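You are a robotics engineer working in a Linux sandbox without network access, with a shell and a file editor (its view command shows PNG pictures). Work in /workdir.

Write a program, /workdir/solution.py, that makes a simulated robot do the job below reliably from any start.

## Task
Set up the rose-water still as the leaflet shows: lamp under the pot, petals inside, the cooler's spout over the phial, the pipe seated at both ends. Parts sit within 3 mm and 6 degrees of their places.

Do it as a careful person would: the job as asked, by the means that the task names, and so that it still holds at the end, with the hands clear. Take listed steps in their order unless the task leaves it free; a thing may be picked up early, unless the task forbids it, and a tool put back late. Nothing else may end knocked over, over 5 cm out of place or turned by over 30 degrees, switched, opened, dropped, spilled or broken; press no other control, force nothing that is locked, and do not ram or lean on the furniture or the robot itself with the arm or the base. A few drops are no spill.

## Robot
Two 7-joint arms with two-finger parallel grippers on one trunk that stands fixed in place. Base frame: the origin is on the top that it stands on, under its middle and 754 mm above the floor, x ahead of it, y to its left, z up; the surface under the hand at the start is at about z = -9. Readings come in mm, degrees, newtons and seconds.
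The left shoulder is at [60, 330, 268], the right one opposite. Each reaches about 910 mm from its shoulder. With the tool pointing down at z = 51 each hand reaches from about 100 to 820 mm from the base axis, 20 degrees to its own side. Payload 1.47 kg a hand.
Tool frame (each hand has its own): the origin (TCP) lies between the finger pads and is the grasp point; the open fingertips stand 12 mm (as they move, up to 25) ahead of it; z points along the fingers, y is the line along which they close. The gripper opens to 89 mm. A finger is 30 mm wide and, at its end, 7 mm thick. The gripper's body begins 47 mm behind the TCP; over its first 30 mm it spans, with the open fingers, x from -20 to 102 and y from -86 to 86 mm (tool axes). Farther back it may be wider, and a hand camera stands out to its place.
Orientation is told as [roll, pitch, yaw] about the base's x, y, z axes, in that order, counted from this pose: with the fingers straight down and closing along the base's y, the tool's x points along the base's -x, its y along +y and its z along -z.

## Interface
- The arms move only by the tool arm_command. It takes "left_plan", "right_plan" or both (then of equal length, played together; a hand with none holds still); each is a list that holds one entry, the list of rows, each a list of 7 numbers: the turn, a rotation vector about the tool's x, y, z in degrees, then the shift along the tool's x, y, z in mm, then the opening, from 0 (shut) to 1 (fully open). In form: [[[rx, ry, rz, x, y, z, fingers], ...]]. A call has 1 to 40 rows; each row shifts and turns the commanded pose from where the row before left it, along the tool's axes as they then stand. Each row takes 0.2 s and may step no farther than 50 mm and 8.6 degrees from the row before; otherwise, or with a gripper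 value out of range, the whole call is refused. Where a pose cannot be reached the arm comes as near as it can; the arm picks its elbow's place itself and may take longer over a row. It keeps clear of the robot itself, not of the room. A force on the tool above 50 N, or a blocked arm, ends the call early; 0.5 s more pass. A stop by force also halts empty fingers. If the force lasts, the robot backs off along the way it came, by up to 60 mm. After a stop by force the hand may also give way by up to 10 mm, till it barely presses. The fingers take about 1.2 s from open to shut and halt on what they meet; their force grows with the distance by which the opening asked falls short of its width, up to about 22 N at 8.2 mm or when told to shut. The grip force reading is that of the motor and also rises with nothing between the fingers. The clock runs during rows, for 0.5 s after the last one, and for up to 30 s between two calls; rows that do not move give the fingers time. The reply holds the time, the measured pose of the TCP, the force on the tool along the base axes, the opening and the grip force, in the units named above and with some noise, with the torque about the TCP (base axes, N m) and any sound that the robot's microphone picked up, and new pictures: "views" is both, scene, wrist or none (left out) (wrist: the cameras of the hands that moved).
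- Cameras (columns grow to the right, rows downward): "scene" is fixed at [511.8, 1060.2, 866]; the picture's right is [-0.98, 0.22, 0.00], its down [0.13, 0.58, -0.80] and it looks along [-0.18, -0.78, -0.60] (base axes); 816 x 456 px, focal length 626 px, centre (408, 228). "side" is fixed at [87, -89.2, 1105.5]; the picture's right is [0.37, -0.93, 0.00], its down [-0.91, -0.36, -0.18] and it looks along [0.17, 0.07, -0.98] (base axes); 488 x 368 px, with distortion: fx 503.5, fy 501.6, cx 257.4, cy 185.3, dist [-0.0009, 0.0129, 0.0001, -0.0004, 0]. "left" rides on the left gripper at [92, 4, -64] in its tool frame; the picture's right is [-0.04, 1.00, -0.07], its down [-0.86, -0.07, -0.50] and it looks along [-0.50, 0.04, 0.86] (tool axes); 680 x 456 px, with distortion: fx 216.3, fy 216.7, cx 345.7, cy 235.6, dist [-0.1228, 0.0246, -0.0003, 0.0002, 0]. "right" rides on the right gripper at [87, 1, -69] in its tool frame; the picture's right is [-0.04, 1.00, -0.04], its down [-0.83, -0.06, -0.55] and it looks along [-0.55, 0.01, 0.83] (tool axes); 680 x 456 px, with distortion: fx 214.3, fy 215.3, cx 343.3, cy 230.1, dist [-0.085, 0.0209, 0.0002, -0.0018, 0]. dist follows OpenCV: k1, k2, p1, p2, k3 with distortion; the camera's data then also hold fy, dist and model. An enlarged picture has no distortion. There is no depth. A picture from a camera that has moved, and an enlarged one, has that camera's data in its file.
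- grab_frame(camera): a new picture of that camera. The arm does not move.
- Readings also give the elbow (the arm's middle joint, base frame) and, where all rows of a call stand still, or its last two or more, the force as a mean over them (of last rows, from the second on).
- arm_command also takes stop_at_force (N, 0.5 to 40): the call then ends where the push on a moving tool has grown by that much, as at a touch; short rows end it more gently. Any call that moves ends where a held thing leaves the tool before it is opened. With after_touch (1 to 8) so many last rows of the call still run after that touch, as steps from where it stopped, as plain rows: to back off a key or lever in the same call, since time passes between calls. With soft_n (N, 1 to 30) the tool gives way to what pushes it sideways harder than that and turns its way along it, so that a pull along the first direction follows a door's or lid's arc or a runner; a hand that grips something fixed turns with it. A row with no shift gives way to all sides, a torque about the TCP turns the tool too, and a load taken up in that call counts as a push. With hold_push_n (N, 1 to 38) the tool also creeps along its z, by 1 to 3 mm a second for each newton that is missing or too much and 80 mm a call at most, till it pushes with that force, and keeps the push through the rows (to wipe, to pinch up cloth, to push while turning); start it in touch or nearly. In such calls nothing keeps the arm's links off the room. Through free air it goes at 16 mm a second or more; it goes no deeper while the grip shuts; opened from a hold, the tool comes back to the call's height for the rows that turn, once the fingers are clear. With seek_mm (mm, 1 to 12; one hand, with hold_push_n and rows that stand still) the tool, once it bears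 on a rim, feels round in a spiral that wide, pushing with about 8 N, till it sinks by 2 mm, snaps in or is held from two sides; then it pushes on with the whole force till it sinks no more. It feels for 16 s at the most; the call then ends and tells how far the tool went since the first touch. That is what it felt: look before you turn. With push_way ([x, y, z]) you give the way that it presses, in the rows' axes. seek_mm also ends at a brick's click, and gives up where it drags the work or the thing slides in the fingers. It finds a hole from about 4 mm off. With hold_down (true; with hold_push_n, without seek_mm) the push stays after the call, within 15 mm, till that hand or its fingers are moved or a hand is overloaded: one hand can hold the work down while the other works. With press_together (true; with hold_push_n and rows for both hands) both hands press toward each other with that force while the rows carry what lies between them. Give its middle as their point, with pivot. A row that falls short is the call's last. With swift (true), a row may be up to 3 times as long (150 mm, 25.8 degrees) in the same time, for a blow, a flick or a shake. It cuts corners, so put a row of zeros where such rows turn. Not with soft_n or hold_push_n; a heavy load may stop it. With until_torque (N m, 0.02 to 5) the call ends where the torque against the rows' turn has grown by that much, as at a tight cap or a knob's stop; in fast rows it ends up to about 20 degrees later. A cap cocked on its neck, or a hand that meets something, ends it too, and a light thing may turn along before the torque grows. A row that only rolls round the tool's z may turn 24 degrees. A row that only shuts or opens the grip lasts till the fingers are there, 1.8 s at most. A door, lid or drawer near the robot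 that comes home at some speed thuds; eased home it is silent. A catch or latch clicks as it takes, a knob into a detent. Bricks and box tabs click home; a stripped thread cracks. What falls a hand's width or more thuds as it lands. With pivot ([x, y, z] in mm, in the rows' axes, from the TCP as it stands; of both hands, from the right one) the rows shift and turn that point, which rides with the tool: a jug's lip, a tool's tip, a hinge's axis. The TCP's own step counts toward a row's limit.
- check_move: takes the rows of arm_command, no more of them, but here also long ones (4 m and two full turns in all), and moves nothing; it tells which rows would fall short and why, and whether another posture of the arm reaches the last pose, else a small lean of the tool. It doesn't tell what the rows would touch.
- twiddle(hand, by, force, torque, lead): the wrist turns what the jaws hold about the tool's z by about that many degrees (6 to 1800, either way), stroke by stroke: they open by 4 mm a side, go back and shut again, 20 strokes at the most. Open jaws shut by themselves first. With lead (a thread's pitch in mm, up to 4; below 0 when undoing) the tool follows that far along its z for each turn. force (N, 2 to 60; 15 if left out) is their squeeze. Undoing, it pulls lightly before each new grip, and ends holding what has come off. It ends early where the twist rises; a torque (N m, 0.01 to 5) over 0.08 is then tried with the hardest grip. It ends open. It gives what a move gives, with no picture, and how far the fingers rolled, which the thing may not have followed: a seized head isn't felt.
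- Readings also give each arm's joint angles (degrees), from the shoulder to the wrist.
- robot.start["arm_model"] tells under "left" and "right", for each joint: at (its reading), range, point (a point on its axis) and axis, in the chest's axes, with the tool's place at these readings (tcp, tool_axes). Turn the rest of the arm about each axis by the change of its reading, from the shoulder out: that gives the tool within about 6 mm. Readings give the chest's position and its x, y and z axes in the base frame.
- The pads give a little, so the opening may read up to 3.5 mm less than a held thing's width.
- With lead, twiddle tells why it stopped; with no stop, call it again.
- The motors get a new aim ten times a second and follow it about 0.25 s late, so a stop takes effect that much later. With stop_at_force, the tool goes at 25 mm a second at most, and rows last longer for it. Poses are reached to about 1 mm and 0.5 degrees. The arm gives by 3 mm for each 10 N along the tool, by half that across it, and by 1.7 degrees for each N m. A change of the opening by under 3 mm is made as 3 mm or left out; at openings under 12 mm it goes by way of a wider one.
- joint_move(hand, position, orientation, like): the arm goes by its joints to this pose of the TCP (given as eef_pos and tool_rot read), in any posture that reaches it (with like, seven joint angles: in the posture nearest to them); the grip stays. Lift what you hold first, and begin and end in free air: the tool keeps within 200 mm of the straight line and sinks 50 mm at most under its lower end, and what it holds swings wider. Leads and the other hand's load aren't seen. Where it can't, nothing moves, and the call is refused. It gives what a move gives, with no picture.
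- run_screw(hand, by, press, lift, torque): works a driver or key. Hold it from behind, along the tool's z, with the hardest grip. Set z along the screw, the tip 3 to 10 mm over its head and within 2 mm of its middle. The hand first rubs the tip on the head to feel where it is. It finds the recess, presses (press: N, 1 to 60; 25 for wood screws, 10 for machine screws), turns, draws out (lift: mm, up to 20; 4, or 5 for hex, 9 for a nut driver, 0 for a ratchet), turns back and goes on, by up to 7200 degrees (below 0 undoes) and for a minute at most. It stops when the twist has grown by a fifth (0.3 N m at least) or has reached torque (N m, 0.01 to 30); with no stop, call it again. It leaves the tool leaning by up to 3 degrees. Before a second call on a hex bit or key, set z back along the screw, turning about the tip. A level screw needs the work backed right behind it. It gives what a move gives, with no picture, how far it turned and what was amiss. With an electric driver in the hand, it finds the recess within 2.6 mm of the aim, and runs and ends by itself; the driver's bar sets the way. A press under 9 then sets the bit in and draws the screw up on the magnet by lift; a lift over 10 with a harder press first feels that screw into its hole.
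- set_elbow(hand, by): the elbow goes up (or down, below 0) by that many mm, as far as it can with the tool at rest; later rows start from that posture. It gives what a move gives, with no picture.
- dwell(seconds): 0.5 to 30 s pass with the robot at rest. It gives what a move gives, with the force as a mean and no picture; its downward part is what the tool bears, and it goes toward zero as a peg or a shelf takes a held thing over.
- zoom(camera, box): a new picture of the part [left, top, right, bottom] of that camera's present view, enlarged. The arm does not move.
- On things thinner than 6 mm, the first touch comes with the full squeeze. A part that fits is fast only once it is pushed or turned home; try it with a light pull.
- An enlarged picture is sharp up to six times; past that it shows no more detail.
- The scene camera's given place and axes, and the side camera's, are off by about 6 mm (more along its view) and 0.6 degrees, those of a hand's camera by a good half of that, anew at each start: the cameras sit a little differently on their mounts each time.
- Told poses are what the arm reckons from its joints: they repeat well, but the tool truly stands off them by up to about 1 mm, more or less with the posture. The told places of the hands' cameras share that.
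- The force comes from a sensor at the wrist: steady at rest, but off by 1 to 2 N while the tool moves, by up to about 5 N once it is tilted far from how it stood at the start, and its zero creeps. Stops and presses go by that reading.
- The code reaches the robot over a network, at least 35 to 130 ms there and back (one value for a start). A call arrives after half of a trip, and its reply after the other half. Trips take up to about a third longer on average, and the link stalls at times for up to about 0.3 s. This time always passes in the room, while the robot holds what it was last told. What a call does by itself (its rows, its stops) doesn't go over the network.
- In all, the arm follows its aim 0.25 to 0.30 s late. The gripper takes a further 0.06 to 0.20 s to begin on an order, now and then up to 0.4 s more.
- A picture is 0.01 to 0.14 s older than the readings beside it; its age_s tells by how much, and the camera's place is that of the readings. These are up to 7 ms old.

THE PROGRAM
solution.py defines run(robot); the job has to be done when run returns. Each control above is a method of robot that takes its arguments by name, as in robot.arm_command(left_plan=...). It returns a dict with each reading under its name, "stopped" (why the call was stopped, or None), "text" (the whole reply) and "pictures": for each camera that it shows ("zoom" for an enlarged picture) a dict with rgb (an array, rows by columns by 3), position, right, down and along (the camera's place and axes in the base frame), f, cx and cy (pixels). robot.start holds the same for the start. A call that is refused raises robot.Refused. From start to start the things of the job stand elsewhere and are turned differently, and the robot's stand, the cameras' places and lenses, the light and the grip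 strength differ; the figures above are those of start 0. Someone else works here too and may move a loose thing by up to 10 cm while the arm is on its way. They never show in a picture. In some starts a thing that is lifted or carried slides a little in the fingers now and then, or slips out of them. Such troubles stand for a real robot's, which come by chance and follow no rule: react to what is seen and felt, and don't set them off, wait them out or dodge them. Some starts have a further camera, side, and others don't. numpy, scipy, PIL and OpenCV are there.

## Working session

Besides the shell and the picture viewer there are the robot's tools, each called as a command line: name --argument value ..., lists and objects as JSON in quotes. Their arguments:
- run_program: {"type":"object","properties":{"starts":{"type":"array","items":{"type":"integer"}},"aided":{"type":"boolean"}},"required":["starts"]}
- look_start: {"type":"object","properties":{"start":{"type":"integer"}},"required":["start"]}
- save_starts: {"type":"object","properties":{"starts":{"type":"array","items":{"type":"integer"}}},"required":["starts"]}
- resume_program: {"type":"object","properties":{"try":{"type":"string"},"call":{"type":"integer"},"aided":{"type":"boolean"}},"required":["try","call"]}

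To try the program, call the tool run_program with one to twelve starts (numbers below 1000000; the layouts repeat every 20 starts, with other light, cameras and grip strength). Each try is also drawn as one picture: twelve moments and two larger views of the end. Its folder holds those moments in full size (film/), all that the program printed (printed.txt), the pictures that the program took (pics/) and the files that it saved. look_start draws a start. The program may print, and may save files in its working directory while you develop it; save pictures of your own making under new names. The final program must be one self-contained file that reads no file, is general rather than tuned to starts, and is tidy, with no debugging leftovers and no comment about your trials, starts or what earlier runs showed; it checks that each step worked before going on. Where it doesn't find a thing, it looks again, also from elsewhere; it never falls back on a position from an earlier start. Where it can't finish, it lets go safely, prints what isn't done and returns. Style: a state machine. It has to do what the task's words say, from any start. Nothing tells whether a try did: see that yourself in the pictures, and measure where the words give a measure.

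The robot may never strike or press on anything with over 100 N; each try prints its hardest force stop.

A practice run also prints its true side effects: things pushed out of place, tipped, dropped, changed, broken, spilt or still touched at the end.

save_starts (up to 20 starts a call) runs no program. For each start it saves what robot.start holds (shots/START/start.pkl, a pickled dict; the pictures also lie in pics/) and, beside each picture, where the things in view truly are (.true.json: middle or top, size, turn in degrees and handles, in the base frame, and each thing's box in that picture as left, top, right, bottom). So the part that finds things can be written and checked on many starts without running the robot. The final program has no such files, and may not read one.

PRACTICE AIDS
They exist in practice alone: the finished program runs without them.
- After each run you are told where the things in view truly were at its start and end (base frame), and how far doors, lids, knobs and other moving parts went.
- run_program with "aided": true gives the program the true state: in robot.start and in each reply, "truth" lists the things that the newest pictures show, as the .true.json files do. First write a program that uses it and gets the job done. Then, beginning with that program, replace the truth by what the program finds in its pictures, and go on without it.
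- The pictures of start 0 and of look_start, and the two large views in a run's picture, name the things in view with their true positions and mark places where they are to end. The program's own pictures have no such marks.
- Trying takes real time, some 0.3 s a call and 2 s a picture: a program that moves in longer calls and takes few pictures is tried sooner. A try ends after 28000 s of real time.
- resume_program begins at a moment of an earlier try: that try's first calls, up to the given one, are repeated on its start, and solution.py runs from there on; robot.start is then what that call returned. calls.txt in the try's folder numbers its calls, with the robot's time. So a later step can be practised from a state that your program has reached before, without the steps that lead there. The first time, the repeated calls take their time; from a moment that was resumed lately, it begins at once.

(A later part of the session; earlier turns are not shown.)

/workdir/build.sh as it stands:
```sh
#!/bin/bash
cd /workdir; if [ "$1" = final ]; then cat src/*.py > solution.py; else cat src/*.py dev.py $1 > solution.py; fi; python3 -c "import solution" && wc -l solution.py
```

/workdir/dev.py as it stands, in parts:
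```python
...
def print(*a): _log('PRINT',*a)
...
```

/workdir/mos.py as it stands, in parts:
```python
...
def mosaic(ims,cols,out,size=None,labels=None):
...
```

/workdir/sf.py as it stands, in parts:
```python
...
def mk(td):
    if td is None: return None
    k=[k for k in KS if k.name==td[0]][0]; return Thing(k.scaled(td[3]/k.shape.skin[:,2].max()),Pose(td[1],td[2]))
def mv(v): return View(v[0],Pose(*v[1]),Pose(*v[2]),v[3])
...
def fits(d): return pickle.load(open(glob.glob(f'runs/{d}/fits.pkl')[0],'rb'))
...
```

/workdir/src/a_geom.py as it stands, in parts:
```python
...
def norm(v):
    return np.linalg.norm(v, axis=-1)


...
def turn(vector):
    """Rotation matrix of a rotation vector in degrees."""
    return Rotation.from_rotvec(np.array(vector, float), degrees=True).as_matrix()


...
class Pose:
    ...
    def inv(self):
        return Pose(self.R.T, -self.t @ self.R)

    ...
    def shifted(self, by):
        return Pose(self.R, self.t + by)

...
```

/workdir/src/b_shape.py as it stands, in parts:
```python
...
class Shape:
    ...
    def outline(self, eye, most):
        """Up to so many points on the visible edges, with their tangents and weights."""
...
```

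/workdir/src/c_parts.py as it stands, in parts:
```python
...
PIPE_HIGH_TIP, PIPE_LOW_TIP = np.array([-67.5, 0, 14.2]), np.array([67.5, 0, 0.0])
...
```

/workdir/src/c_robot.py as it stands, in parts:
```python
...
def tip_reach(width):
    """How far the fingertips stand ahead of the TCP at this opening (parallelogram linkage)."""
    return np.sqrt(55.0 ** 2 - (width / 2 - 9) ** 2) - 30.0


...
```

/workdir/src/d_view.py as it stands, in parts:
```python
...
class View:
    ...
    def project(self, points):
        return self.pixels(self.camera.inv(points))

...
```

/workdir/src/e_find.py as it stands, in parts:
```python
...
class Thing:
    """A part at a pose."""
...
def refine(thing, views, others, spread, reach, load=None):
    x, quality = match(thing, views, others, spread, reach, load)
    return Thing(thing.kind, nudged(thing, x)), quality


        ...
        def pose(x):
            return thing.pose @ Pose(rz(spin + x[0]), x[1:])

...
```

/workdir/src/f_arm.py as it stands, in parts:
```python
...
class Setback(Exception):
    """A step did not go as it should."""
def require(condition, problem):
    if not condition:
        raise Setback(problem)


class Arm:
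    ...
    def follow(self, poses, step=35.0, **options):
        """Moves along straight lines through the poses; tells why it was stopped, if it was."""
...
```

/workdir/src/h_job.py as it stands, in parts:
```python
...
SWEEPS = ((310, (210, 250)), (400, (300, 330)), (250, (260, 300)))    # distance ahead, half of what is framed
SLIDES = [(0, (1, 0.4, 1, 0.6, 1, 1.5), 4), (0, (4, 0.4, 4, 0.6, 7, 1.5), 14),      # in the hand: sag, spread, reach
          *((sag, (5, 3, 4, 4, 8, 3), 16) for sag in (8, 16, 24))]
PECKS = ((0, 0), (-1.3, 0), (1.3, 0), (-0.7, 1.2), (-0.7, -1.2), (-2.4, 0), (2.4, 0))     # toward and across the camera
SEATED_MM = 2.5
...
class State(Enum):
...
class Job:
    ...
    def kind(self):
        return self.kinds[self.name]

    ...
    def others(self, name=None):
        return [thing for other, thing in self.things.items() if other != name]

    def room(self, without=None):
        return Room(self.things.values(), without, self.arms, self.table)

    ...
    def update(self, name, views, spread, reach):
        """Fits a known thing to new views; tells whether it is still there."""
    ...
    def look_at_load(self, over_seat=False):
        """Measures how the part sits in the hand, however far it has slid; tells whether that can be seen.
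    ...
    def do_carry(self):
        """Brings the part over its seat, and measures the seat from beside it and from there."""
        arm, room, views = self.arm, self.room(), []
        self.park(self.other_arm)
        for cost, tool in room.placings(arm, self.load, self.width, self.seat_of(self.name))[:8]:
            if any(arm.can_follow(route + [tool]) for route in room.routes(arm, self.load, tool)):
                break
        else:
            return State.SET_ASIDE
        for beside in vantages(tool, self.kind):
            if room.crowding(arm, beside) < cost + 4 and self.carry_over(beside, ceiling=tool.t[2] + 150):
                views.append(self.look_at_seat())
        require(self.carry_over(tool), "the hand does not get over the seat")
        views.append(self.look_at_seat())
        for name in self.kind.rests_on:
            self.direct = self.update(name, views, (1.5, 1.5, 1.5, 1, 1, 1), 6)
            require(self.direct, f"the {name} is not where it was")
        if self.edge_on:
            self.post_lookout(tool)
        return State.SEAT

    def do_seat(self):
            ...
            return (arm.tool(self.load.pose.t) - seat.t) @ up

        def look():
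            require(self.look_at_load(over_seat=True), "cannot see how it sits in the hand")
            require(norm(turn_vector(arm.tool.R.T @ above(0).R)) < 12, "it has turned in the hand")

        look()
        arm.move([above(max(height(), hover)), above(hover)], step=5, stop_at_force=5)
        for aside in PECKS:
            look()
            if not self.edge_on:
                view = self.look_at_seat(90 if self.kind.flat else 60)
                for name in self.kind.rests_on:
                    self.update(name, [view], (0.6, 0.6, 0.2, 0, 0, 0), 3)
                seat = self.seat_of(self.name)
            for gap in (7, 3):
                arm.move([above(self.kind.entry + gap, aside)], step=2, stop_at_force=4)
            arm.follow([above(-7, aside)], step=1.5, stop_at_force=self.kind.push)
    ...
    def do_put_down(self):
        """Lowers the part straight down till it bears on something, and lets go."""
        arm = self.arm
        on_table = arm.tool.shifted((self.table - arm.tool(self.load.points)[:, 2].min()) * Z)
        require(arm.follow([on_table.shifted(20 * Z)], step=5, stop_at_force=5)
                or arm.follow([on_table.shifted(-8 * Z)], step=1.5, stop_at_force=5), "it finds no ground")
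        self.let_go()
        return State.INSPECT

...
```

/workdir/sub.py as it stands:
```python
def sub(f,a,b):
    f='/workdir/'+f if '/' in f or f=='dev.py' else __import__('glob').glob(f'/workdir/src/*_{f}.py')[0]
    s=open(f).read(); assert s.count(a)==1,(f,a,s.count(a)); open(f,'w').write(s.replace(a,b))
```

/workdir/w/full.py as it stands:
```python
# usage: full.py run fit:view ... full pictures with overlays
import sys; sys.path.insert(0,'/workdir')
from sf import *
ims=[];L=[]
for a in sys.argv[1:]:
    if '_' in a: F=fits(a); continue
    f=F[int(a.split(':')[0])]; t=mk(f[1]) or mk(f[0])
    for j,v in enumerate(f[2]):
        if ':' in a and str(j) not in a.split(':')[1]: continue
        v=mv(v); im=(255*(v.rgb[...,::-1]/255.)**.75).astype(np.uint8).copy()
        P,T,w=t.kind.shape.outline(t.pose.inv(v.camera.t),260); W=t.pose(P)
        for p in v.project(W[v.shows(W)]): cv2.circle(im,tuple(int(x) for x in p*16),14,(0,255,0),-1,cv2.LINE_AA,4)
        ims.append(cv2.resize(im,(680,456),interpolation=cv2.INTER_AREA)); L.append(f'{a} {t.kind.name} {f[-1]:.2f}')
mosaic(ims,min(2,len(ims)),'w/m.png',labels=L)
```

```bash
cd /workdir && python3 w/full.py 024_start111 137 135 136 && ls -la w/m.png
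```

```text
-rw-r--r-- 1 agent agent 1999272 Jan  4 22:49 w/m.png
```

View /workdir/w/m.png

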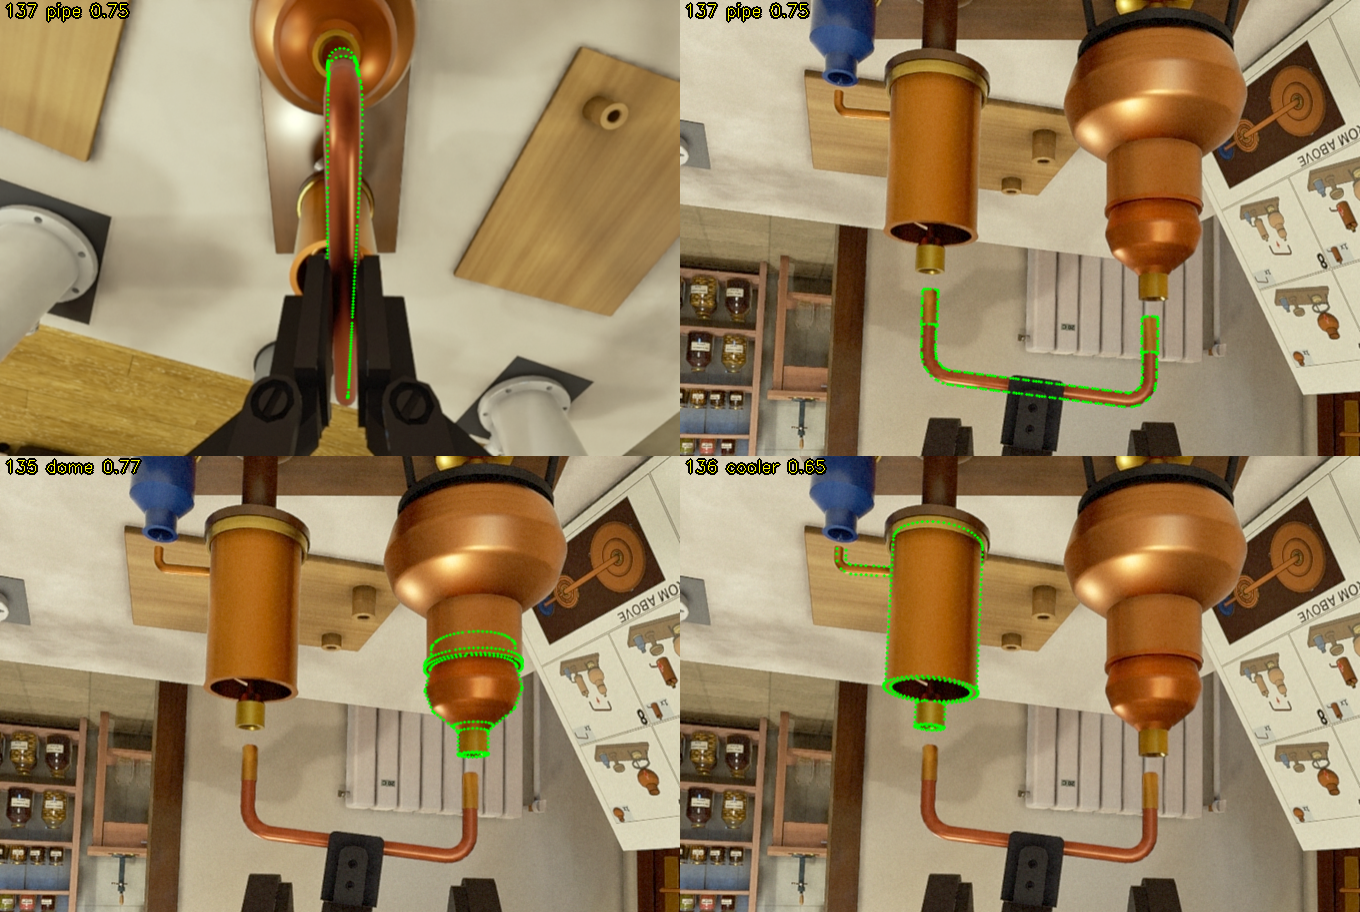

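```bash
cd /workdir && tail -26 runs/024_start111/log.txt | cut -c1-175 | sed 's/stopped in row.*/STOP/'; grep -E "fit#.* pipe 2 q.*\[0\. 0\. 0\. 0\.\]" runs/024_start111/log.txt | awk 'NR%8==1' | sed -E 's/dx.*at/at/' | cut -c1-90
```

```text
  fit#419 pipe 2 q 0.33 dx [ 3.52 -2.66 -3.1   3.23  2.59  0.04] [0. 0. 0. 0.] at [-24.14  -3.67  88.36] tilt 161.5 yaw 179.1
  follow r 2 -> [347.3  93.  278.3] err [ 0.12  0.53 -0.27] 0.3d w 8.8 F [-0.5  0.5 -0.8] 
  fit#420 dome 1 q 0.80 dx [ 1.96 -3.38  0.6   0.    0.    0.  ]  at [414.09 118.6  145.04] tilt 0.8 
  fit#421 cooler 1 q 0.65 dx [ 1.75 -5.2   0.06  0.    0.    0.  ]  at [294.65  63.03  82.95] tilt 0.6 yaw -154.7
  fit#422 pipe 2 q 0.69 dx [ 0.08  0.13  0.15 -0.03 -0.02  0.5 ] [0. 0. 0. 0.] at [-20.25   0.73  68.85] tilt 159.2 yaw -179.7
  fit#423 pipe 2 q 0.69 dx [ 0.09  0.13  0.15 -0.03 -0.02  0.51] [0. 0. 0. 0.] at [-20.23   0.72  68.85] tilt 159.2 yaw -179.7
  fit#424 pipe 2 q 0.49 dx [ 0.93  0.03  0.89 -0.12 -0.05  0.99] [0. 0. 0. 0.] at [-22.3    0.64  77.05] tilt 159.1 yaw -179.2
  fit#425 pipe 2 q 0.41 dx [ 2.04 -2.06  0.5   2.06 -3.78  0.27] [0. 0. 0. 0.] at [-25.96  -2.4   83.44] tilt 155.4 yaw 179.2
  fit#426 pipe 2 q 0.36 dx [ 0.84 -2.1   0.48  2.47 -3.74 -0.4 ] [0. 0. 0. 0.] at [-30.03  -2.49  90.88] tilt 155.4 yaw 178.3
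  follow r 1 -> [346.3  92.9 275. ] err [-0.67  0.29  0.32] 0.3d w 8.8 F [-0.6  0.3 -0.7] 
  follow r 1 -> [347.2  92.7 271.6] err [0.22 0.09 0.92] 0.2d w 8.8 F [-0.4  0.2 -0.8] 
  follow r 1 -> [347.5  92.2 248.5] err [ 0.46 -0.44 -0.62] 0.2d w 8.8 F [-0.2 -0.5 -0.6] 
PRINT pipe: it has missed its seat
== RECOVER pipe t=960.4 real=1508
  follow r 1 -> [347.7  93.  273.4] err [ 0.2  0.8 -0.1] 0.2d w 8.8 F [-0.4  0.5 -0.9] 
== FINISH pipe t=962.3 real=1511
== SET_ASIDE pipe t=962.3 real=1511
  follow r 16 -> [ 451.3 -200.1  118.4] err [-0.65 -0.41  0.54] 0.4d w 8.8 F [-0.5  0.6 -1.1] 
== PUT_DOWN pipe t=967.8 real=1517
  follow r 1 -> [ 451.6 -200.    88.3] err [ 0.3   0.1  -0.22] 0.3d w 8.8 F [0.1 0.8 0.4] 
  follow r 1 -> [ 451.1 -200.1   61. ] err [-0.2   0.    0.48] 0.3d w 8.8 F [0.3 0.5 2. ] 
  swing l [184. 711. 398.]  [-69. -14.  -3. 104.  -1.  90.   1.]
  follow r 2 -> [ 450.1 -199.8  294.9] err [-1.    0.3  -0.33] 0.1d w 8.8 F [-0.4  0.4 -0.9] 
  swing r [ 184. -710.  398.]  [-69. -14.  -2. 104.  -1.  90.   1.]
PRINT Not done, not in place: pipe.
VERDICT lamp:0.7/0 phial:0.9/0 pot:1.0/1 basket:1.2/1 dome:1.3/1 cooler:0.6/2 pipe:837.0/100 BAD t=983.8
  fit#132 pipe 2 q 0.52 at [-6.07 -0.46 69.43] tilt 173.6 yaw -179.3
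  fit#146 pipe 2 q 0.72 at [-8.62 -3.49 76.95] tilt 171.0 yaw -178.7
  fit#162 pipe 2 q 0.73 at [-12.03  -3.28  75.43] tilt 167.6 yaw -178.5
  fit#180 pipe 2 q 0.78 at [-14.08  -2.98  74.4 ] tilt 165.3 yaw -178.1
  fit#196 pipe 2 q 0.77 at [-16.91  -2.99  72.51] tilt 162.4 yaw -178.4
  fit#212 pipe 2 q 0.69 at [-17.2   -2.38  73.47] tilt 161.7 yaw -178.8
  fit#224 pipe 2 q 0.68 at [-17.35  -2.05  73.19] tilt 161.5 yaw -178.7
  fit#238 pipe 2 q 0.76 at [-17.5   -0.99  73.44] tilt 161.5 yaw -179.7
  fit#256 pipe 2 q 0.76 at [-18.66  -0.93  71.48] tilt 160.6 yaw 179.6
  fit#272 pipe 2 q 0.77 at [-19.23  -0.88  71.09] tilt 160.1 yaw 179.6
  fit#290 pipe 2 q 0.75 at [-19.1   -0.71  70.22] tilt 160.2 yaw -179.7
  fit#306 pipe 2 q 0.72 at [-20.14  -0.43  69.92] tilt 159.5 yaw 179.7
  fit#320 pipe 2 q 0.70 at [-19.27  -0.2   69.7 ] tilt 159.1 yaw 179.8
  fit#332 pipe 2 q 0.59 at [-22.24   1.23  78.01] tilt 159.1 yaw -179.5
  fit#344 pipe 2 q 0.64 at [-19.61   0.07  70.13] tilt 159.2 yaw -179.8
  fit#354 pipe 2 q 0.38 at [-20.22   0.26  84.15] tilt 164.9 yaw -179.3
  fit#368 pipe 2 q 0.56 at [-20.06   0.12  69.49] tilt 158.6 yaw 179.8
  fit#378 pipe 2 q 0.46 at [-34.61   0.78  84.95] tilt 155.4 yaw -179.3
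  fit#392 pipe 2 q 0.56 at [-22.41   5.48  77.11] tilt 158.3 yaw -179.1
  fit#406 pipe 2 q 0.70 at [-20.32   0.54  68.74] tilt 159.1 yaw -179.8
  fit#418 pipe 2 q 0.48 at [-23.81   1.57  76.46] tilt 159.1 yaw -179.0
```

```bash
cd /workdir && grep -n "direct" src/*.py drop.py dev.py | grep -v direction; sed -n '/def look_at_load/,/return best is not None/p' src/h_job.py; cat sf.py | head -30
```

```text
src/h_job.py:54:        self.direct = True                                # whether it goes straight to its seat
src/h_job.py:425:                self.direct = goal not in self.resting_places
src/h_job.py:426:                self.resting_places = [goal] * (not self.direct) + self.resting_places + [thing.pose]
src/h_job.py:452:        return State.CARRY if self.direct else State.SET_ASIDE
src/h_job.py:469:            self.direct = self.update(name, views, (1.5, 1.5, 1.5, 1, 1, 1), 6)
src/h_job.py:470:            require(self.direct, f"the {name} is not where it was")
src/h_job.py:559:            return State.CARRY if self.look_at_load() and self.direct else State.SET_ASIDE
drop.py:7:    if s.name in _DROP and s.direct:
    def look_at_load(self, over_seat=False):
        """Measures how the part sits in the hand, however far it has slid; tells whether that can be seen.

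        A load that is seen edge-on takes the other hand's view too, which is to be had only over the seat.
        """
        require(self.holding, "it has left the hand")
        if self.edge_on and not over_seat:
            return True
        view = self.arm.look(self.arm.tool(self.load.points))
        views = [view.relative_to(view.tool)] + ([self.lookout_view()] if self.edge_on else [])
        others = [Thing(thing.kind, view.tool.inv @ thing.pose) for thing in self.others()]
        best, best_quality = None, LIKELY
        for slide, spread, reach in SLIDES:
            slid = Thing(self.kind, self.load.pose.shifted(-slide * Z @ view.tool.R))
            if not slide or best_quality < 0.7:
                load, quality = refine(slid, views, others, spread, reach)
                if quality > best_quality + 0.03:
                    best, best_quality = load, quality
        self.load = best or self.load
        return best is not None
# usage: sf.py run_dir fit_ids... : overlays (green = result, red = start)
from lib import *
def mk(td):
    if td is None: return None
    k=[k for k in KS if k.name==td[0]][0]; return Thing(k.scaled(td[3]/k.shape.skin[:,2].max()),Pose(td[1],td[2]))
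def mv(v): return View(v[0],Pose(*v[1]),Pose(*v[2]),v[3])
KS=still_kinds()
def fits(d): return pickle.load(open(glob.glob(f'runs/{d}/fits.pkl')[0],'rb'))
def crop(im,v,t,size=(420,315)):
    p=v.project(t.points); lo,hi=p.min(0),p.max(0); lo=np.maximum(lo,0); hi=np.minimum(hi,v.size); c=(lo+hi)/2
    h=max((hi-lo)[0]/4,(hi-lo)[1]/3,20)*.62*np.array([4,3]); s=size[0]/(2*h[0])
    M=np.array([[s,0,-(c[0]-h[0])*s],[0,s,-(c[1]-h[1])*s]]); return cv2.warpAffine(im,M,size,flags=cv2.INTER_AREA),M
def tile(v,ts,size=(420,315)):
    im,M=crop((255*(v.rgb[...,::-1]/255.)**.75).astype(np.uint8),v,ts[-1][0],size)
    for t,col in ts:
        P,T,w=t.kind.shape.outline(t.pose.inv(v.camera.t),260); W=t.pose(P)
        for p in v.project(W[v.shows(W)])@M[:,:2].T+M[:,2]: cv2.circle(im,tuple(int(x) for x in p*16),9,col,-1,cv2.LINE_AA,4)
    return im
if __name__=='__main__':
    ims=[];L=[]
    for a in sys.argv[1:]:
        if '_' in a: F=fits(a); continue
        f=F[int(a.split(':')[0])]; t=mk(f[1]) or mk(f[0])
        for j,v in enumerate(f[2]):
            if ':' in a and str(j) not in a.split(':')[1]: continue
            ims.append(tile(mv(v),[(t,(0,255,0))])); L.append(f'{a} {t.kind.name} {f[-1]:.2f}')
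    mosaic(ims,min(3,len(ims)),'w/m.png',labels=L)
```

```bash
cd /workdir && python3 - <<'E'
from sub import sub
sub('find','''    """A part at a pose."""

    def __init__(self, kind, pose):
''','''    """A part at a pose. A fit turns it about its pivot: its middle, unless it is held."""

    def __init__(self, kind, pose, pivot=None):
''')
sub('find','''        self.radius = norm(self.points - self.middle).max()
''','''        self.radius = norm(self.points - self.middle).max()
        self.pivot = self.middle if pivot is None else pivot
''')
sub('find','''turn(x[3:6]), thing.middle)''','''turn(x[3:6]), thing.pivot)''')
E
./build.sh; cat > w/tload.py <<'E'
import sys; sys.path.insert(0,'/workdir')
from sf import *
OLD=[(0,(1,.4,1,.6,1,1.5),4),(0,(4,.4,4,.6,7,1.5),14),*((s,(5,3,4,4,8,3),16) for s in (8,16,24))]
def V(g,rx,rz): return [(0,(1,.4,1,rx,1,rz,g),4),(0,(4,.4,4,rx,7,rz,g),14),*((s,(5,.5,4,4,8,rz,g),16) for s in (8,16,24))]
VAR=dict(old=(OLD,0),piv=(V(0,.6,1.5),1),grow=(V(.008,.6,.4),1),roll=(V(.008,2,.4),1))
def proc(t,views,others,S,piv,down):
    best,bq=None,.45
    for sl,sp,re in S:
        if not sl or bq<.7:
            l,q=refine(Thing(t.kind,t.pose.shifted(sl*down),(tip_reach(views[0].width)-8)*Z if piv else None),views,others,sp,re)
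            if q>bq+.03: best,bq=l,q
    return best,bq
for d in sys.argv[1:]:
  for p in sorted(glob.glob(f'runs/{d}*/fits.pkl')):
    F=pickle.load(open(p,'rb')); n=0
    for i,f in enumerate(F):
        if f[0][0]=='pipe' and len(f[2])==2 and f[5] is not None and tuple(f[5])==(1,.4,1,.6,1,1.5):
            t=mk(f[0]); views=[mv(v) for v in f[2]]; others=[mk(o) for o in f[3]]
            for v in views: v.most_drift=0
            down=-others[0].pose.R[:,2]; o=p[5:-9].replace('start','')
            for k,(S,piv) in VAR.items():
                l,q=proc(t,views,others,S,piv,down)
                o+=f' |{k} q{q:.2f} '+(f'y{l.pose(59*.95*Z)[1]:.1f} tip{l.pose(PIPE_HIGH_TIP*.95)[1]:.1f},{l.pose(PIPE_LOW_TIP*.95)[1]:.1f} x{l.pose.t[0]:.1f} z{l.pose.t[2]-t.pose.t[2]:.1f}' if l else '-')
            print(o,flush=True); break
E
OMP_NUM_THREADS=1 python3 w/tload.py 020 024
```

```text
1839 solution.py
020_65 |old q0.68 y-0.0 tip-0.0,-0.0 x-1.1 z0.3 |piv q0.72 y-0.1 tip-1.3,-1.7 x-2.0 z0.3 |grow q0.78 y-0.0 tip-0.0,-0.2 x-1.8 z0.8 |roll q0.77 y-0.0 tip-0.1,-0.3 x-1.8 z0.7
020_67 |old q0.70 y0.4 tip-0.1,0.7 x-2.6 z0.1 |piv q0.70 y0.3 tip-0.2,0.5 x-2.5 z0.1 |grow q0.77 y0.4 tip-0.0,0.2 x-1.5 z0.4 |roll q0.77 y0.4 tip-0.3,-0.3 x-1.4 z0.4
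020_68 |old q0.71 y-0.1 tip-0.4,-0.5 x-2.0 z-1.0 |piv q0.71 y-0.6 tip-0.5,-1.9 x-1.9 z-1.0 |grow q0.68 y0.0 tip-0.6,-0.5 x-2.5 z-0.8 |roll q0.71 y-0.0 tip-1.3,-1.7 x-1.9 z-0.9
020_70 |old q0.67 y0.1 tip0.2,0.6 x-1.2 z-0.7 |piv q0.67 y0.1 tip0.2,0.6 x-1.2 z-0.7 |grow q0.68 y0.1 tip0.3,0.6 x-0.9 z-0.9 |roll q0.68 y0.1 tip0.5,0.8 x-0.9 z-0.9
020_71 |old q0.71 y-0.2 tip0.0,-0.4 x-0.4 z-1.0 |piv q0.71 y-0.2 tip-0.1,-0.5 x-0.4 z-1.0 |grow q0.80 y0.0 tip0.7,-0.3 x-0.2 z-0.5 |roll q0.80 y0.0 tip0.6,-0.4 x-0.2 z-0.5
020_73 |old q0.56 y-0.1 tip0.1,0.3 x-1.7 z0.1 |piv q0.56 y-0.1 tip0.1,0.2 x-1.7 z0.1 |grow q0.57 y-0.1 tip0.1,0.3 x-1.7 z0.1 |roll q0.60 y-0.1 tip0.1,0.3 x-2.7 z0.6
020_77 |old q0.64 y0.1 tip0.3,1.2 x-0.4 z1.1 |piv q0.67 y-0.3 tip0.6,-0.4 x-0.2 z1.1 |grow q0.64 y-0.3 tip0.3,-0.3 x-0.1 z0.8 |roll q0.65 y-0.3 tip0.4,-0.3 x-0.1 z0.8
020_78 |old q0.45 - |piv q0.45 - |grow q0.45 - |roll q0.45 -
020_79 |old q0.77 y-0.1 tip-0.2,0.7 x-1.5 z0.8 |piv q0.77 y-0.1 tip-0.1,0.8 x-1.5 z0.8 |grow q0.78 y-0.1 tip-0.1,0.5 x-1.6 z0.9 |roll q0.78 y-0.1 tip0.1,0.8 x-1.5 z0.9
020_80 |old q0.76 y0.3 tip-0.1,0.5 x-2.3 z-1.0 |piv q0.76 y0.3 tip-0.3,0.4 x-2.3 z-1.0 |grow q0.78 y0.4 tip0.2,0.5 x-2.6 z-0.6 |roll q0.78 y0.4 tip0.1,0.4 x-2.6 z-0.6
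020_86 |old q0.68 y-0.1 tip0.2,-0.2 x13.3 z-0.4 |piv q0.70 y0.0 tip0.4,-0.2 x13.4 z-0.4 |grow q0.71 y-0.2 tip-0.1,-0.2 x13.1 z0.0 |roll q0.71 y-0.2 tip0.1,-0.1 x13.1 z-0.0
020_89 |old q0.64 y0.2 tip-0.4,0.5 x-1.0 z0.7 |piv q0.65 y0.2 tip-0.4,0.5 x-1.0 z0.7 |grow q0.66 y0.2 tip-0.3,0.6 x-1.5 z1.0 |roll q0.70 y-0.2 tip0.0,-0.2 x-1.4 z1.0
024_100 |old q0.67 y-0.8 tip-1.7,0.7 x5.8 z-0.7 |piv q0.65 y-0.8 tip-1.9,0.6 x5.8 z-0.7 |grow q0.68 y-0.2 tip-0.1,-0.6 x5.5 z0.2 |roll q0.68 y-0.2 tip-0.6,-0.9 x5.5 z0.2
024_101 |old q0.69 y0.5 tip2.0,-0.1 x6.5 z5.2 |piv q0.69 y0.5 tip2.1,-0.1 x6.5 z5.2 |grow q0.70 y-0.1 tip0.5,-0.1 x6.3 z5.8 |roll q0.70 y-0.1 tip0.6,-0.0 x6.3 z5.8
024_102 |old q0.62 y-0.1 tip-0.9,0.3 x-9.0 z0.2 |piv q0.63 y-0.1 tip-1.0,0.2 x-9.0 z0.2 |grow q0.65 y0.1 tip0.1,0.4 x-8.5 z-0.1 |roll q0.68 y-0.2 tip-1.3,-0.5 x-9.5 z0.4
024_103 |old q0.65 y-0.1 tip0.2,0.0 x-11.2 z0.0 |piv q0.65 y-0.1 tip0.1,-0.0 x-11.3 z-0.0 |grow q0.68 y0.1 tip0.1,-0.3 x-10.6 z-0.1 |roll q0.73 y-0.2 tip-1.5,-1.1 x-10.7 z-0.2
024_104 |old q0.68 y-0.3 tip0.0,-0.7 x5.7 z0.9 |piv q0.69 y-0.2 tip-0.2,-0.9 x5.7 z0.9 |grow q0.70 y-0.2 tip-0.3,-1.0 x5.6 z0.7 |roll q0.71 y-0.2 tip-0.7,-1.6 x5.5 z0.7
024_105 |old q0.69 y-0.1 tip-1.1,0.6 x-9.8 z1.1 |piv q0.70 y-0.1 tip-1.3,0.3 x-9.8 z1.1 |grow q0.70 y0.3 tip-1.7,-1.7 x-10.2 z1.7 |roll q0.69 y0.3 tip-1.6,-1.4 x-8.8 z0.7
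024_106 |old q0.64 y-0.0 tip0.8,-0.4 x6.3 z-4.2 |piv q0.58 y0.1 tip1.0,0.5 x7.9 z2.2 |grow q0.67 y0.4 tip0.4,0.5 x6.3 z-3.9 |roll q0.66 y0.4 tip0.4,0.5 x6.3 z-3.9
024_107 |old q0.69 y0.3 tip0.8,0.3 x-9.6 z-5.1 |piv q0.71 y0.3 tip0.6,-0.0 x-9.6 z-5.1 |grow q0.75 y0.3 tip0.6,0.3 x-10.0 z-4.7 |roll q0.75 y0.3 tip0.5,0.1 x-10.0 z-4.7
024_108 |old q0.72 y-0.7 tip0.4,-1.7 x-6.0 z-0.6 |piv q0.72 y-0.7 tip0.3,-1.8 x-5.9 z-0.6 |grow q0.71 y-0.3 tip0.2,-0.1 x-6.6 z-0.2 |roll q0.70 y-0.3 tip0.3,0.1 x-6.6 z-0.1
024_109 |old q0.68 y-0.0 tip-0.3,0.3 x8.5 z-0.1 |piv q0.68 y-0.1 tip-0.3,0.3 x8.5 z-0.1 |grow q0.72 y-0.2 tip-0.2,-0.5 x8.7 z0.4 |roll q0.72 y-0.2 tip-0.7,-1.0 x8.6 z0.2
024_110 |old q0.76 y-0.3 tip0.5,0.2 x10.5 z0.2 |piv q0.76 y-0.2 tip0.4,0.2 x10.5 z0.2 |grow q0.77 y-0.2 tip0.3,0.2 x10.2 z0.5 |roll q0.78 y-0.2 tip0.5,0.3 x10.3 z0.5
024_111 |old q0.72 y-1.6 tip-1.8,-5.1 x-6.4 z8.3 |piv q0.76 y-0.5 tip-1.6,-2.4 x-6.7 z8.3 |grow q0.79 y0.3 tip0.2,-0.4 x-6.8 z8.9 |roll q0.79 y0.3 tip0.2,-0.4 x-6.8 z8.9
```

```bash
cd /workdir && n=$(grep -n "== GRASP pipe" runs/020_start78/log.txt | head -1 | cut -d: -f1); sed -n "$n,\$p" runs/020_start78/log.txt | grep -E "^==|PRINT|pipe 2|TRUTH|VERD" | cut -c1-165 | head -30
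```

```text
== GRASP pipe t=641.8 real=850
== CARRY pipe t=652.6 real=859
PRINT pipe: the move was stopped in row 7 (right hand): the held thing left the tool; the commanded pose is now the measured one
== RECOVER pipe t=655.5 real=863
  TRUTH swan-neck pipe [384.0, -331.0, 32.0] -> [308.0, -352.0, 3.0] yaw -64.0 tilt 91 size [139.0, 10.0, 68.0]
== INSPECT pipe t=659.0 real=866
== CHOOSE pipe t=665.9 real=872
== LOCATE dome t=665.9 real=872
== CHOOSE dome t=672.6 real=881
== LOCATE pipe t=672.6 real=881
  fit#144 pipe 2 q 0.06 dx [-1.22 -0.36 -0.4  -1.26 -2.5  -0.87] [0.   0.01 0.14 0.04] at [ 374.38 -280.09   -3.32] tilt 2.8 yaw -67.2
  search#146 pipe 2 0.45 (array([ 348.02, -323.7 ,    2.15]), 86.9, 116) 1.0s
PRINT pipe: it is no longer where it was
== RECOVER pipe t=684.1 real=892
== INSPECT pipe t=687.7 real=894
== CHOOSE pipe t=695.2 real=901
== SURVEY dome t=695.2 real=901
  fit#153 pipe 2 q 0.18 dx [ 0.71  0.32 -0.43 -2.79 -1.14  1.04] [ 0.   -0.06 -0.1   0.03] at [ 506.25 -114.2    -9.29] tilt 10.4 yaw -91.0
  search#155 pipe 2 0.49 (array([ 521.59, -132.7 ,   -3.72]), 90.2, 94) 0.9s
PRINT dome: cannot find: pipe
== RECOVER dome t=732.4 real=941
== INSPECT dome t=735.8 real=943
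== CHOOSE dome t=744.2 real=950
== SURVEY dome t=744.2 real=950
  fit#161 pipe 2 q 0.10 dx [ 0.55 -0.9  -0.41  0.53  0.29  1.39] [ 0.    0.01  0.03 -0.  ] at [158.01 -79.03  -4.26] tilt 2.4 yaw 119.0
  search#163 pipe 2 0.08 (array([104.77, -70.62,  -1.41]), 89.1, -71) 1.2s
PRINT dome: cannot find: pipe
== RECOVER dome t=779.4 real=986
== INSPECT dome t=783.9 real=988
== CHOOSE dome t=789.4 real=993
```

```bash
cd /workdir && python3 - <<'E'
from sub import sub
sub('job','''SLIDES = [(0, (1, 0.4, 1, 0.6, 1, 1.5), 4), (0, (4, 0.4, 4, 0.6, 7, 1.5), 14),      # in the hand: sag, spread, reach
          *((sag, (5, 3, 4, 4, 8, 3), 16) for sag in (8, 16, 24))]
''','''SLIDES = [(0, (1, 0.4, 1, 0.6, 1, 1.5), 4), (0, (4, 0.4, 4, 0.6, 7, 1.5), 14),      # in the hand: sag, spread, reach
          *((sag, (5, 1, 4, 4, 8, 3), 16) for sag in (0, 8, 16, 24))]
''')
sub('job','''        for slide, spread, reach in SLIDES:
            slid = Thing(self.kind, self.load.pose.shifted(-slide * Z @ view.tool.R))
            if not slide or best_quality < 0.7:
''','''        for rank, (sag, spread, reach) in enumerate(SLIDES):
            slid = Thing(self.kind, self.load.pose.shifted(-sag * Z @ view.tool.R), (tip_reach(view.width) - 8) * Z)
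            if self.edge_on:
                spread = np.r_[np.multiply(spread, (1, 0.5, 1, 0.5, 1, 0.2)), 0.008]
            if rank < 2 or best_quality < 0.7:
''')
sub('job','''        self.direct = True                                # whether it goes straight to its seat
''','''        self.seat_tries = 0                               # how often it may yet go to its seat in this grasp
''')
sub('job','''                self.direct = goal not in self.resting_places
                self.resting_places = [goal] * (not self.direct) + self.resting_places + [thing.pose]
''','''                self.seat_tries = 0 if goal in self.resting_places else 2
                self.resting_places = sorted(self.resting_places, key=lambda place: place is not goal) + [thing.pose]
''')
sub('job','''        return State.CARRY if self.direct else State.SET_ASIDE

''','''        return State.CARRY if self.seat_tries else State.SET_ASIDE

''')
sub('job','''        arm, room, views = self.arm, self.room(), []
''','''        arm, room, views = self.arm, self.room(), []
        self.seat_tries -= 1
''')
sub('job','''            self.direct = self.update(name, views, (1.5, 1.5, 1.5, 1, 1, 1), 6)
            require(self.direct, f"the {name} is not where it was")
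''','''            if not self.update(name, views, (1.5, 1.5, 1.5, 1, 1, 1), 6):
                self.seat_tries = 0
                raise Setback(f"the {name} is not where it was")
''')
sub('job','''self.look_at_load() and self.direct else''','''self.look_at_load() and self.seat_tries else''')
sub('job','''        require(arm.follow([on_table.shifted(20 * Z)], step=5, stop_at_force=5)
                or arm.follow([on_table.shifted(-8 * Z)], step=1.5, stop_at_force=5), "it finds no ground")
''','''        if not arm.follow([on_table.shifted(20 * Z)], step=5, stop_at_force=5):
            arm.follow([on_table.shifted(-8 * Z)], step=1.5, stop_at_force=5)
''')
sub('job','''        for aside in PECKS:
''','''        for aside in np.roll(PECKS, self.edge_on, axis=1):
''')
sub('./drop.py','s.direct','s.seat_tries')
E
./build.sh; cat > w/tload2.py <<'E'
import sys; sys.path.insert(0,'/workdir')
from sf import *
# all first in-hand fits: old result against the new procedure
R={}
for d in sys.argv[1:]:
  for p in sorted(glob.glob(f'runs/{d}*/fits.pkl')):
    F=pickle.load(open(p,'rb')); c=Counter()
    for i,f in enumerate(F):
        if f[5] is not None and tuple(f[5])==(1,.4,1,.6,1,1.5):
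            c[f[0][0]]+=1
            if c[f[0][0]]>4: continue
            G=[g for g in F[i:i+5] if g[5] is not None and np.allclose(g[2][0][1][1],f[2][0][1][1]) and np.array_equal(g[2][0][0]['rgb'],f[2][0][0]['rgb'])]
            ob,oq=None,.45
            for g in G:
                if g[-1]>oq+.03: ob,oq=mk(g[1]),g[-1]
            t=mk(f[0]); views=[mv(v) for v in f[2]]; others=[mk(o) for o in f[3]]
            for v in views: v.most_drift=0
            down=-others[0].pose.R[:,2]; best,bq=None,.45
            for rank,(sl,sp,re) in enumerate(SLIDES):
                if len(views)==2: sp=np.r_[np.multiply(sp,(1,.5,1,.5,1,.2)),.008]
                if rank<2 or bq<.7:
                    l,q=refine(Thing(t.kind,t.pose.shifted(sl*down),(tip_reach(views[0].width)-8)*Z),views,others,sp,re)
                    if q>bq+.03: best,bq=l,q
            if ob and best:
                e=best.pose.t-ob.pose.t; R.setdefault(t.kind.name,[]).append([oq,bq,*e,ob.pose.t[1],best.pose.t[1]])
                if norm(e)>1.8 or bq<oq-.05: print(p[5:-9],i,t.kind.name,f'{oq:.2f}->{bq:.2f}',(ob.pose.t-t.pose.t).round(1),(best.pose.t-t.pose.t).round(1),flush=True)
            else: print(p[5:-9],i,t.kind.name,bool(ob),bool(best))
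for k,v in R.items(): v=np.array(v); print(k,len(v),v.mean(0).round(2),v.std(0).round(2))
E
export OMP_NUM_THREADS=1; (python3 w/tload2.py 020 >w/o1.txt & python3 w/tload2.py 024 > w/o2.txt; wait); cat w/o1.txt w/o2.txt
```

```text
1843 solution.py
020_start78 198 pipe False False
020_start78 207 pipe False False
020_start78 216 pipe False False
020_start78 225 pipe False False
lamp 39 [ 0.97  0.97  0.   -0.    0.    0.04  0.04] [0.02 0.01 0.01 0.01 0.01 0.1  0.1 ]
phial 39 [ 0.89  0.89 -0.   -0.    0.    0.04  0.03] [0.03 0.03 0.02 0.02 0.01 0.3  0.29]
pot 37 [ 0.92  0.92  0.01  0.   -0.    0.12  0.12] [0.03 0.03 0.01 0.01 0.   0.41 0.41]
basket 36 [ 0.93  0.93  0.    0.   -0.   -0.08 -0.08] [0.02 0.02 0.   0.01 0.01 0.36 0.35]
dome 37 [ 0.94  0.94  0.   -0.    0.    0.    0.  ] [0.02 0.02 0.01 0.02 0.01 0.18 0.18]
cooler 36 [ 0.9   0.9   0.   -0.    0.    0.06  0.06] [0.02 0.02 0.02 0.01 0.   0.27 0.27]
pipe 22 [ 0.68  0.72 -0.23 -0.    0.31  0.09  0.09] [0.06 0.06 0.48 0.35 0.2  0.39 0.51]
024_start104 133 pipe 0.61->0.71 [-0.2 -0.2  0.1] [-2.  -2.6 -0.4]
024_start104 140 pipe 0.66->0.69 [-1.2 -0.1 -0.8] [-1.6 -2.  -0.7]
024_start111 132 pipe 0.72->0.79 [-0.9 -3.4  8.3] [-1.2 -1.   8.8]
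lamp 39 [ 0.96  0.96  0.    0.    0.   -0.01 -0.01] [0.02 0.02 0.01 0.01 0.01 0.11 0.11]
phial 38 [ 0.89  0.89  0.   -0.01  0.01 -0.01 -0.02] [0.04 0.04 0.03 0.03 0.05 0.34 0.35]
pot 36 [ 0.91  0.9   0.03  0.01 -0.01  0.08  0.08] [0.02 0.03 0.21 0.02 0.06 0.46 0.47]
basket 37 [ 0.91  0.91  0.    0.   -0.   -0.05 -0.05] [0.03 0.03 0.   0.01 0.01 0.25 0.25]
dome 36 [ 0.94  0.94  0.   -0.    0.01 -0.03 -0.03] [0.03 0.03 0.01 0.02 0.01 0.16 0.16]
cooler 36 [0.89 0.89 0.   0.   0.   0.01 0.01] [0.03 0.03 0.01 0.01 0.   0.36 0.36]
pipe 28 [ 0.69  0.71 -0.23 -0.06  0.23 -0.59 -0.65] [0.05 0.04 0.48 0.87 0.32 1.32 1.26]
```

```bash
cd /workdir && n=$(grep -n "== SEAT pipe" runs/024_start104/log.txt | head -1 | cut -d: -f1); sed -n "$n,$((n+32))p" runs/024_start104/log.txt | cut -c1-150 | sed 's/stopped in row.*/STOP/'; cat > w/t1.py <<'E'
import sys; sys.path.insert(0,'/workdir')
from sf import *
ims=[];L=[]
for d,i in [a.split(':') for a in sys.argv[1:]]:
    f=fits(d)[int(i)]; t=mk(f[1]); v=mv(f[2][0])
    tip=max((PIPE_HIGH_TIP,PIPE_LOW_TIP),key=lambda p:t.pose(p)[0])
    c=v.project(t.pose((tip+15*Z)*.95)); M=np.array([[4,0,160-4*c[0]],[0,4,160-4*c[1]]],float)
    im=cv2.warpAffine(v.rgb[...,::-1],M,(320,320),flags=cv2.INTER_CUBIC); ims.append(im.copy()); L.append(d)
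    P,T,w=t.kind.shape.outline(t.pose.inv(v.camera.t),900); W=t.pose(P)
    for p in v.project(W)@M[:,:2].T+M[:,2]: cv2.circle(im,tuple(int(x) for x in p*16),12,(0,255,0),-1,cv2.LINE_AA,4)
    ims.append(im); L.append(i)
mosaic(ims,4,'w/m.png',labels=L)
E
python3 w/t1.py 024_start104:133 024_start104:140 024_start111:132 024_start105:$(grep -A6 "== SEAT pipe" runs/024_start105/log.txt | grep -m1 "pipe 2" | sed -E 's/ *fit#([0-9]+).*/\1/')
```

```text
== SEAT pipe t=464.0 real=753
  fit#117 dome 1 q 0.76 dx [-1.67 -4.25  0.14  0.    0.    0.  ]  at [401.79  45.15 137.38] tilt 1.3 
  fit#118 cooler 1 q 0.67 dx [-1.78 -5.58  1.29  0.    0.    0.  ]  at [280.99  84.77  76.33] tilt 0.9 yaw 159.4
  fit#119 pipe 2 q 0.68 dx [-0.34 -0.44  0.86  0.   -0.13  0.24] [0. 0. 0. 0.] at [ 5.74 -0.39 71.13] tilt 176.1 yaw -179.7
  fit#120 pipe 2 q 0.67 dx [-0.34 -0.43  0.99 -0.02 -0.26  0.24] [0. 0. 0. 0.] at [ 5.67 -0.37 71.26] tilt 176.3 yaw -179.7
  fit#121 pipe 2 q 0.66 dx [-0.88 -0.67 -6.7   0.63 -0.59  0.17] [0. 0. 0. 0.] at [ 5.45 -0.98 71.56] tilt 176.5 yaw -179.7
  fit#122 pipe 2 q 0.45 dx [-1.22 -2.09  1.66  0.95 -3.79 -0.08] [0. 0. 0. 0.] at [ 3.83 -2.59 87.92] tilt 178.9 yaw -180.0
  fit#123 pipe 2 q 0.43 dx [-1.77 -1.73 -3.44  0.33 -0.07 -0.15] [0. 0. 0. 0.] at [ 5.85 -1.89 90.78] tilt 176.0 yaw 180.0
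  follow r 2 -> [340.   70.4 270. ] err [0.45 0.27 0.12] 0.2d w 8.5 F [ 0.3  0.2 -0.4] 
  fit#124 dome 1 q 0.76 dx [-1.7  -4.55 -0.03  0.    0.    0.  ]  at [401.76  44.85 137.2 ] tilt 1.3 
  fit#125 cooler 1 q 0.65 dx [-1.72 -5.22  1.22  0.    0.    0.  ]  at [281.04  85.13  76.26] tilt 0.9 yaw 159.4
  fit#126 pipe 2 q 0.61 dx [-0.28  0.2   0.65  0.2   0.26 -0.28] [0. 0. 0. 0.] at [ 5.6  -0.31 71.78] tilt 175.9 yaw -179.9
  fit#127 pipe 2 q 0.63 dx [-1.3  -0.05 -0.33 -0.   -1.06 -0.61] [0. 0. 0. 0.] at [ 3.84 -0.45 70.82] tilt 177.2 yaw 179.7
  fit#128 pipe 2 q 0.47 dx [ 0.62 -0.28 -3.23  1.9   4.24 -1.  ] [0. 0. 0. 0.] at [ 9.11 -1.76 75.68] tilt 171.6 yaw 179.5
  fit#129 pipe 2 q 0.48 dx [-0.46 -1.09  1.78 -0.75 -8.53 -0.13] [0. 0. 0. 0.] at [ 1.33 -1.04 88.75] tilt 175.3 yaw -179.8
  fit#130 pipe 2 q 0.48 dx [-0.87  0.74 -6.04 -2.45 -8.38 -1.24] [0. 0. 0. 0.] at [ 1.43  1.76 88.91] tilt 174.9 yaw 179.1
  follow r 1 -> [340.3  70.3 266.6] err [0.11 0.   0.08] 0.2d w 8.5 F [ 0.4 -0.1 -0.3] 
  follow r 1 -> [340.1  70.4 262.6] err [-0.14  0.12  0.08] 0.2d w 8.5 F [ 0.3 -0.1 -0.5] 
  follow r 1 -> [340.4  70.4 259.2] err [-0.13  0.22 18.08] 0.4d w 8.5 F [ 0.6 -0.2  0.2] STOP
  follow r 1 -> [340.3  70.3 270.2] err [ 0.05 -0.15 -0.32] 0.1d w 8.5 F [ 0.4  0.1 -0.5] 
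  fit#131 dome 1 q 0.78 dx [-1.77 -4.23  0.07  0.    0.    0.  ]  at [401.69  45.17 137.31] tilt 1.3 
  fit#132 cooler 1 q 0.67 dx [-1.74 -5.56  1.28  0.    0.    0.  ]  at [281.03  84.79  76.32] tilt 0.9 yaw 159.4
  fit#133 pipe 2 q 0.61 dx [-0.07 -0.24  0.1  -0.06 -0.32  0.3 ] [0. 0. 0. 0.] at [ 5.36 -0.51 71.88] tilt 176.2 yaw -179.7
  fit#134 pipe 2 q 0.62 dx [-0.63 -0.27 -0.9   0.12 -1.77  0.19] [0. 0. 0. 0.] at [ 3.99 -0.64 70.91] tilt 177.6 yaw -179.8
  fit#135 pipe 2 q 0.52 dx [-1.49 -0.65 -6.42  0.51 -4.08 -0.58] [0. 0. 0. 0.] at [ 2.31 -1.29 73.37] tilt 179.1 yaw 179.5
  fit#136 pipe 2 q 0.46 dx [-0.26  0.64  1.36 -4.   -8.12 -0.5 ] [0. 0. 0. 0.] at [ 1.78  2.48 88.94] tilt 174.6 yaw 179.5
  fit#137 pipe 2 q 0.46 dx [-0.76  0.41 -6.58 -3.41 -8.18 -0.49] [0. 0. 0. 0.] at [ 1.72  1.89 89.  ] tilt 174.9 yaw 179.6
  follow r 1 -> [338.9  70.8 266.5] err [ 0.18  0.33 -0.11] 0.2d w 8.5 F [ 0.2  0.1 -0.3] 
  follow r 1 -> [338.7  70.4 262.6] err [-0.07 -0.05 -0.01] 0.3d w 8.5 F [ 0.4  0.1 -0.3] 
  follow r 1 -> [339.1  71.  259.5] err [ 0.04  0.65 18.3 ] 0.2d w 8.5 F [ 0.5 -0.3  0.3] STOP
  follow r 1 -> [338.8  70.9 270.4] err [-0.15 -0.15 -0.19] 0.4d w 8.5 F [ 0.3  0.4 -0.4] 
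  fit#138 dome 1 q 0.76 dx [-1.93 -4.27  0.12  0.    0.    0.  ]  at [401.54  45.13 137.36] tilt 1.3 
  fit#139 cooler 1 q 0.65 dx [-1.62 -5.11  1.35  0.    0.    0.  ]  at [281.15  85.24  76.39] tilt 0.9 yaw 159.4
```

View /workdir/w/m.png

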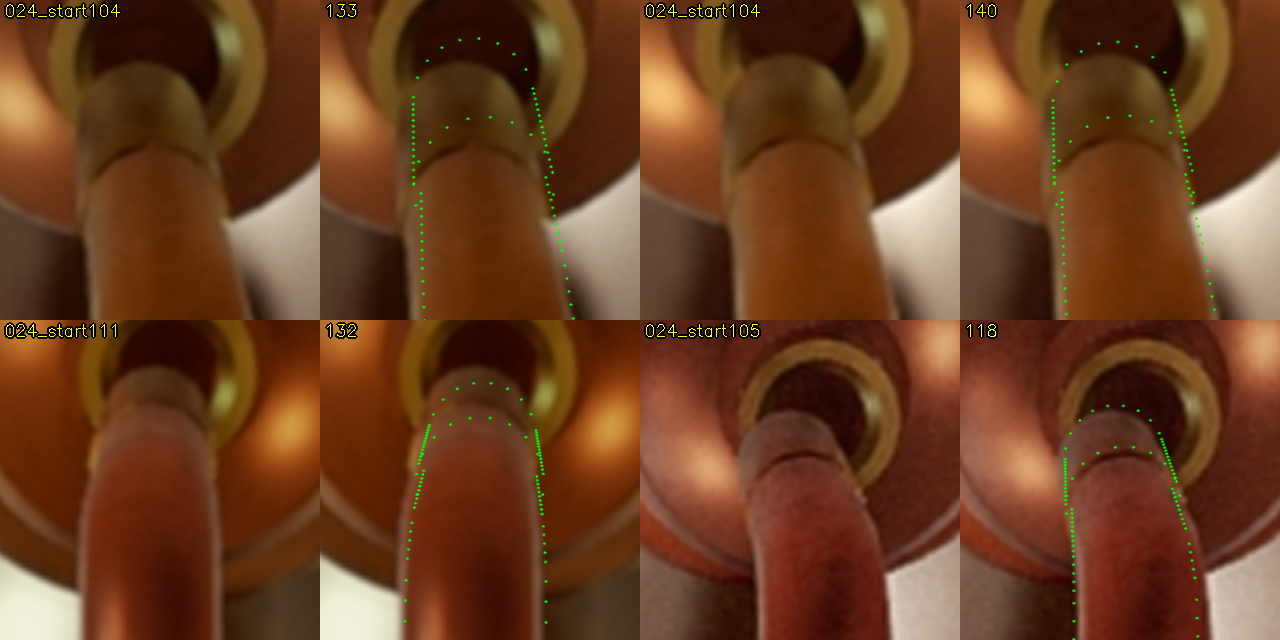

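```bash
cd /workdir && cat > w/pecks.py <<'E'
import sys,re,glob
from collections import defaultdict
R=defaultdict(list)
for d in sys.argv[1:]:
  for p in sorted(glob.glob(f'runs/{d}*/log.txt')):
    for m in re.finditer(r'== SEAT (\w+).*?\n(.*?)(?=\n==)',open(p).read(),re.S):
        n=len(re.findall(r'fit#\d+ '+m[1]+r' \d q.*\n(?!  fit#\d+ '+m[1]+')',m[2]+'\n'))-1
        R[m[1]].append((n,p[5:-8].replace('start','')))
for k,v in R.items(): print(k,len(v),[f'{b}:{a}' for a,b in v if a!=1])
E
python3 w/pecks.py 016 018 019 020 021 022 023 024
```

```text
lamp 50 ['016_72:2', '016_75:2', '020_67:4', '020_73:2', '020_78:2', '021_83:2', '022_87:2', '024_109:2']
phial 56 ['020_89:2', '023_93:7', '023_93:7', '023_93:7', '023_93:7', '023_93:7', '023_93:7', '023_93:2', '023_93:3', '023_93:3', '023_94:2', '024_111:2']
pot 46 ['023_92:0']
basket 43 []
dome 40 ['018_63:2', '022_82:7']
cooler 39 ['016_72:2']
pipe 55 ['020_78:-1', '020_78:0', '020_78:0', '020_78:0', '020_78:0', '020_78:0', '020_78:0', '020_78:0', '022_82:7', '022_82:4', '024_104:3', '024_111:7', '024_111:7', '024_111:7', '024_111:7', '024_111:7', '024_111:7']
```

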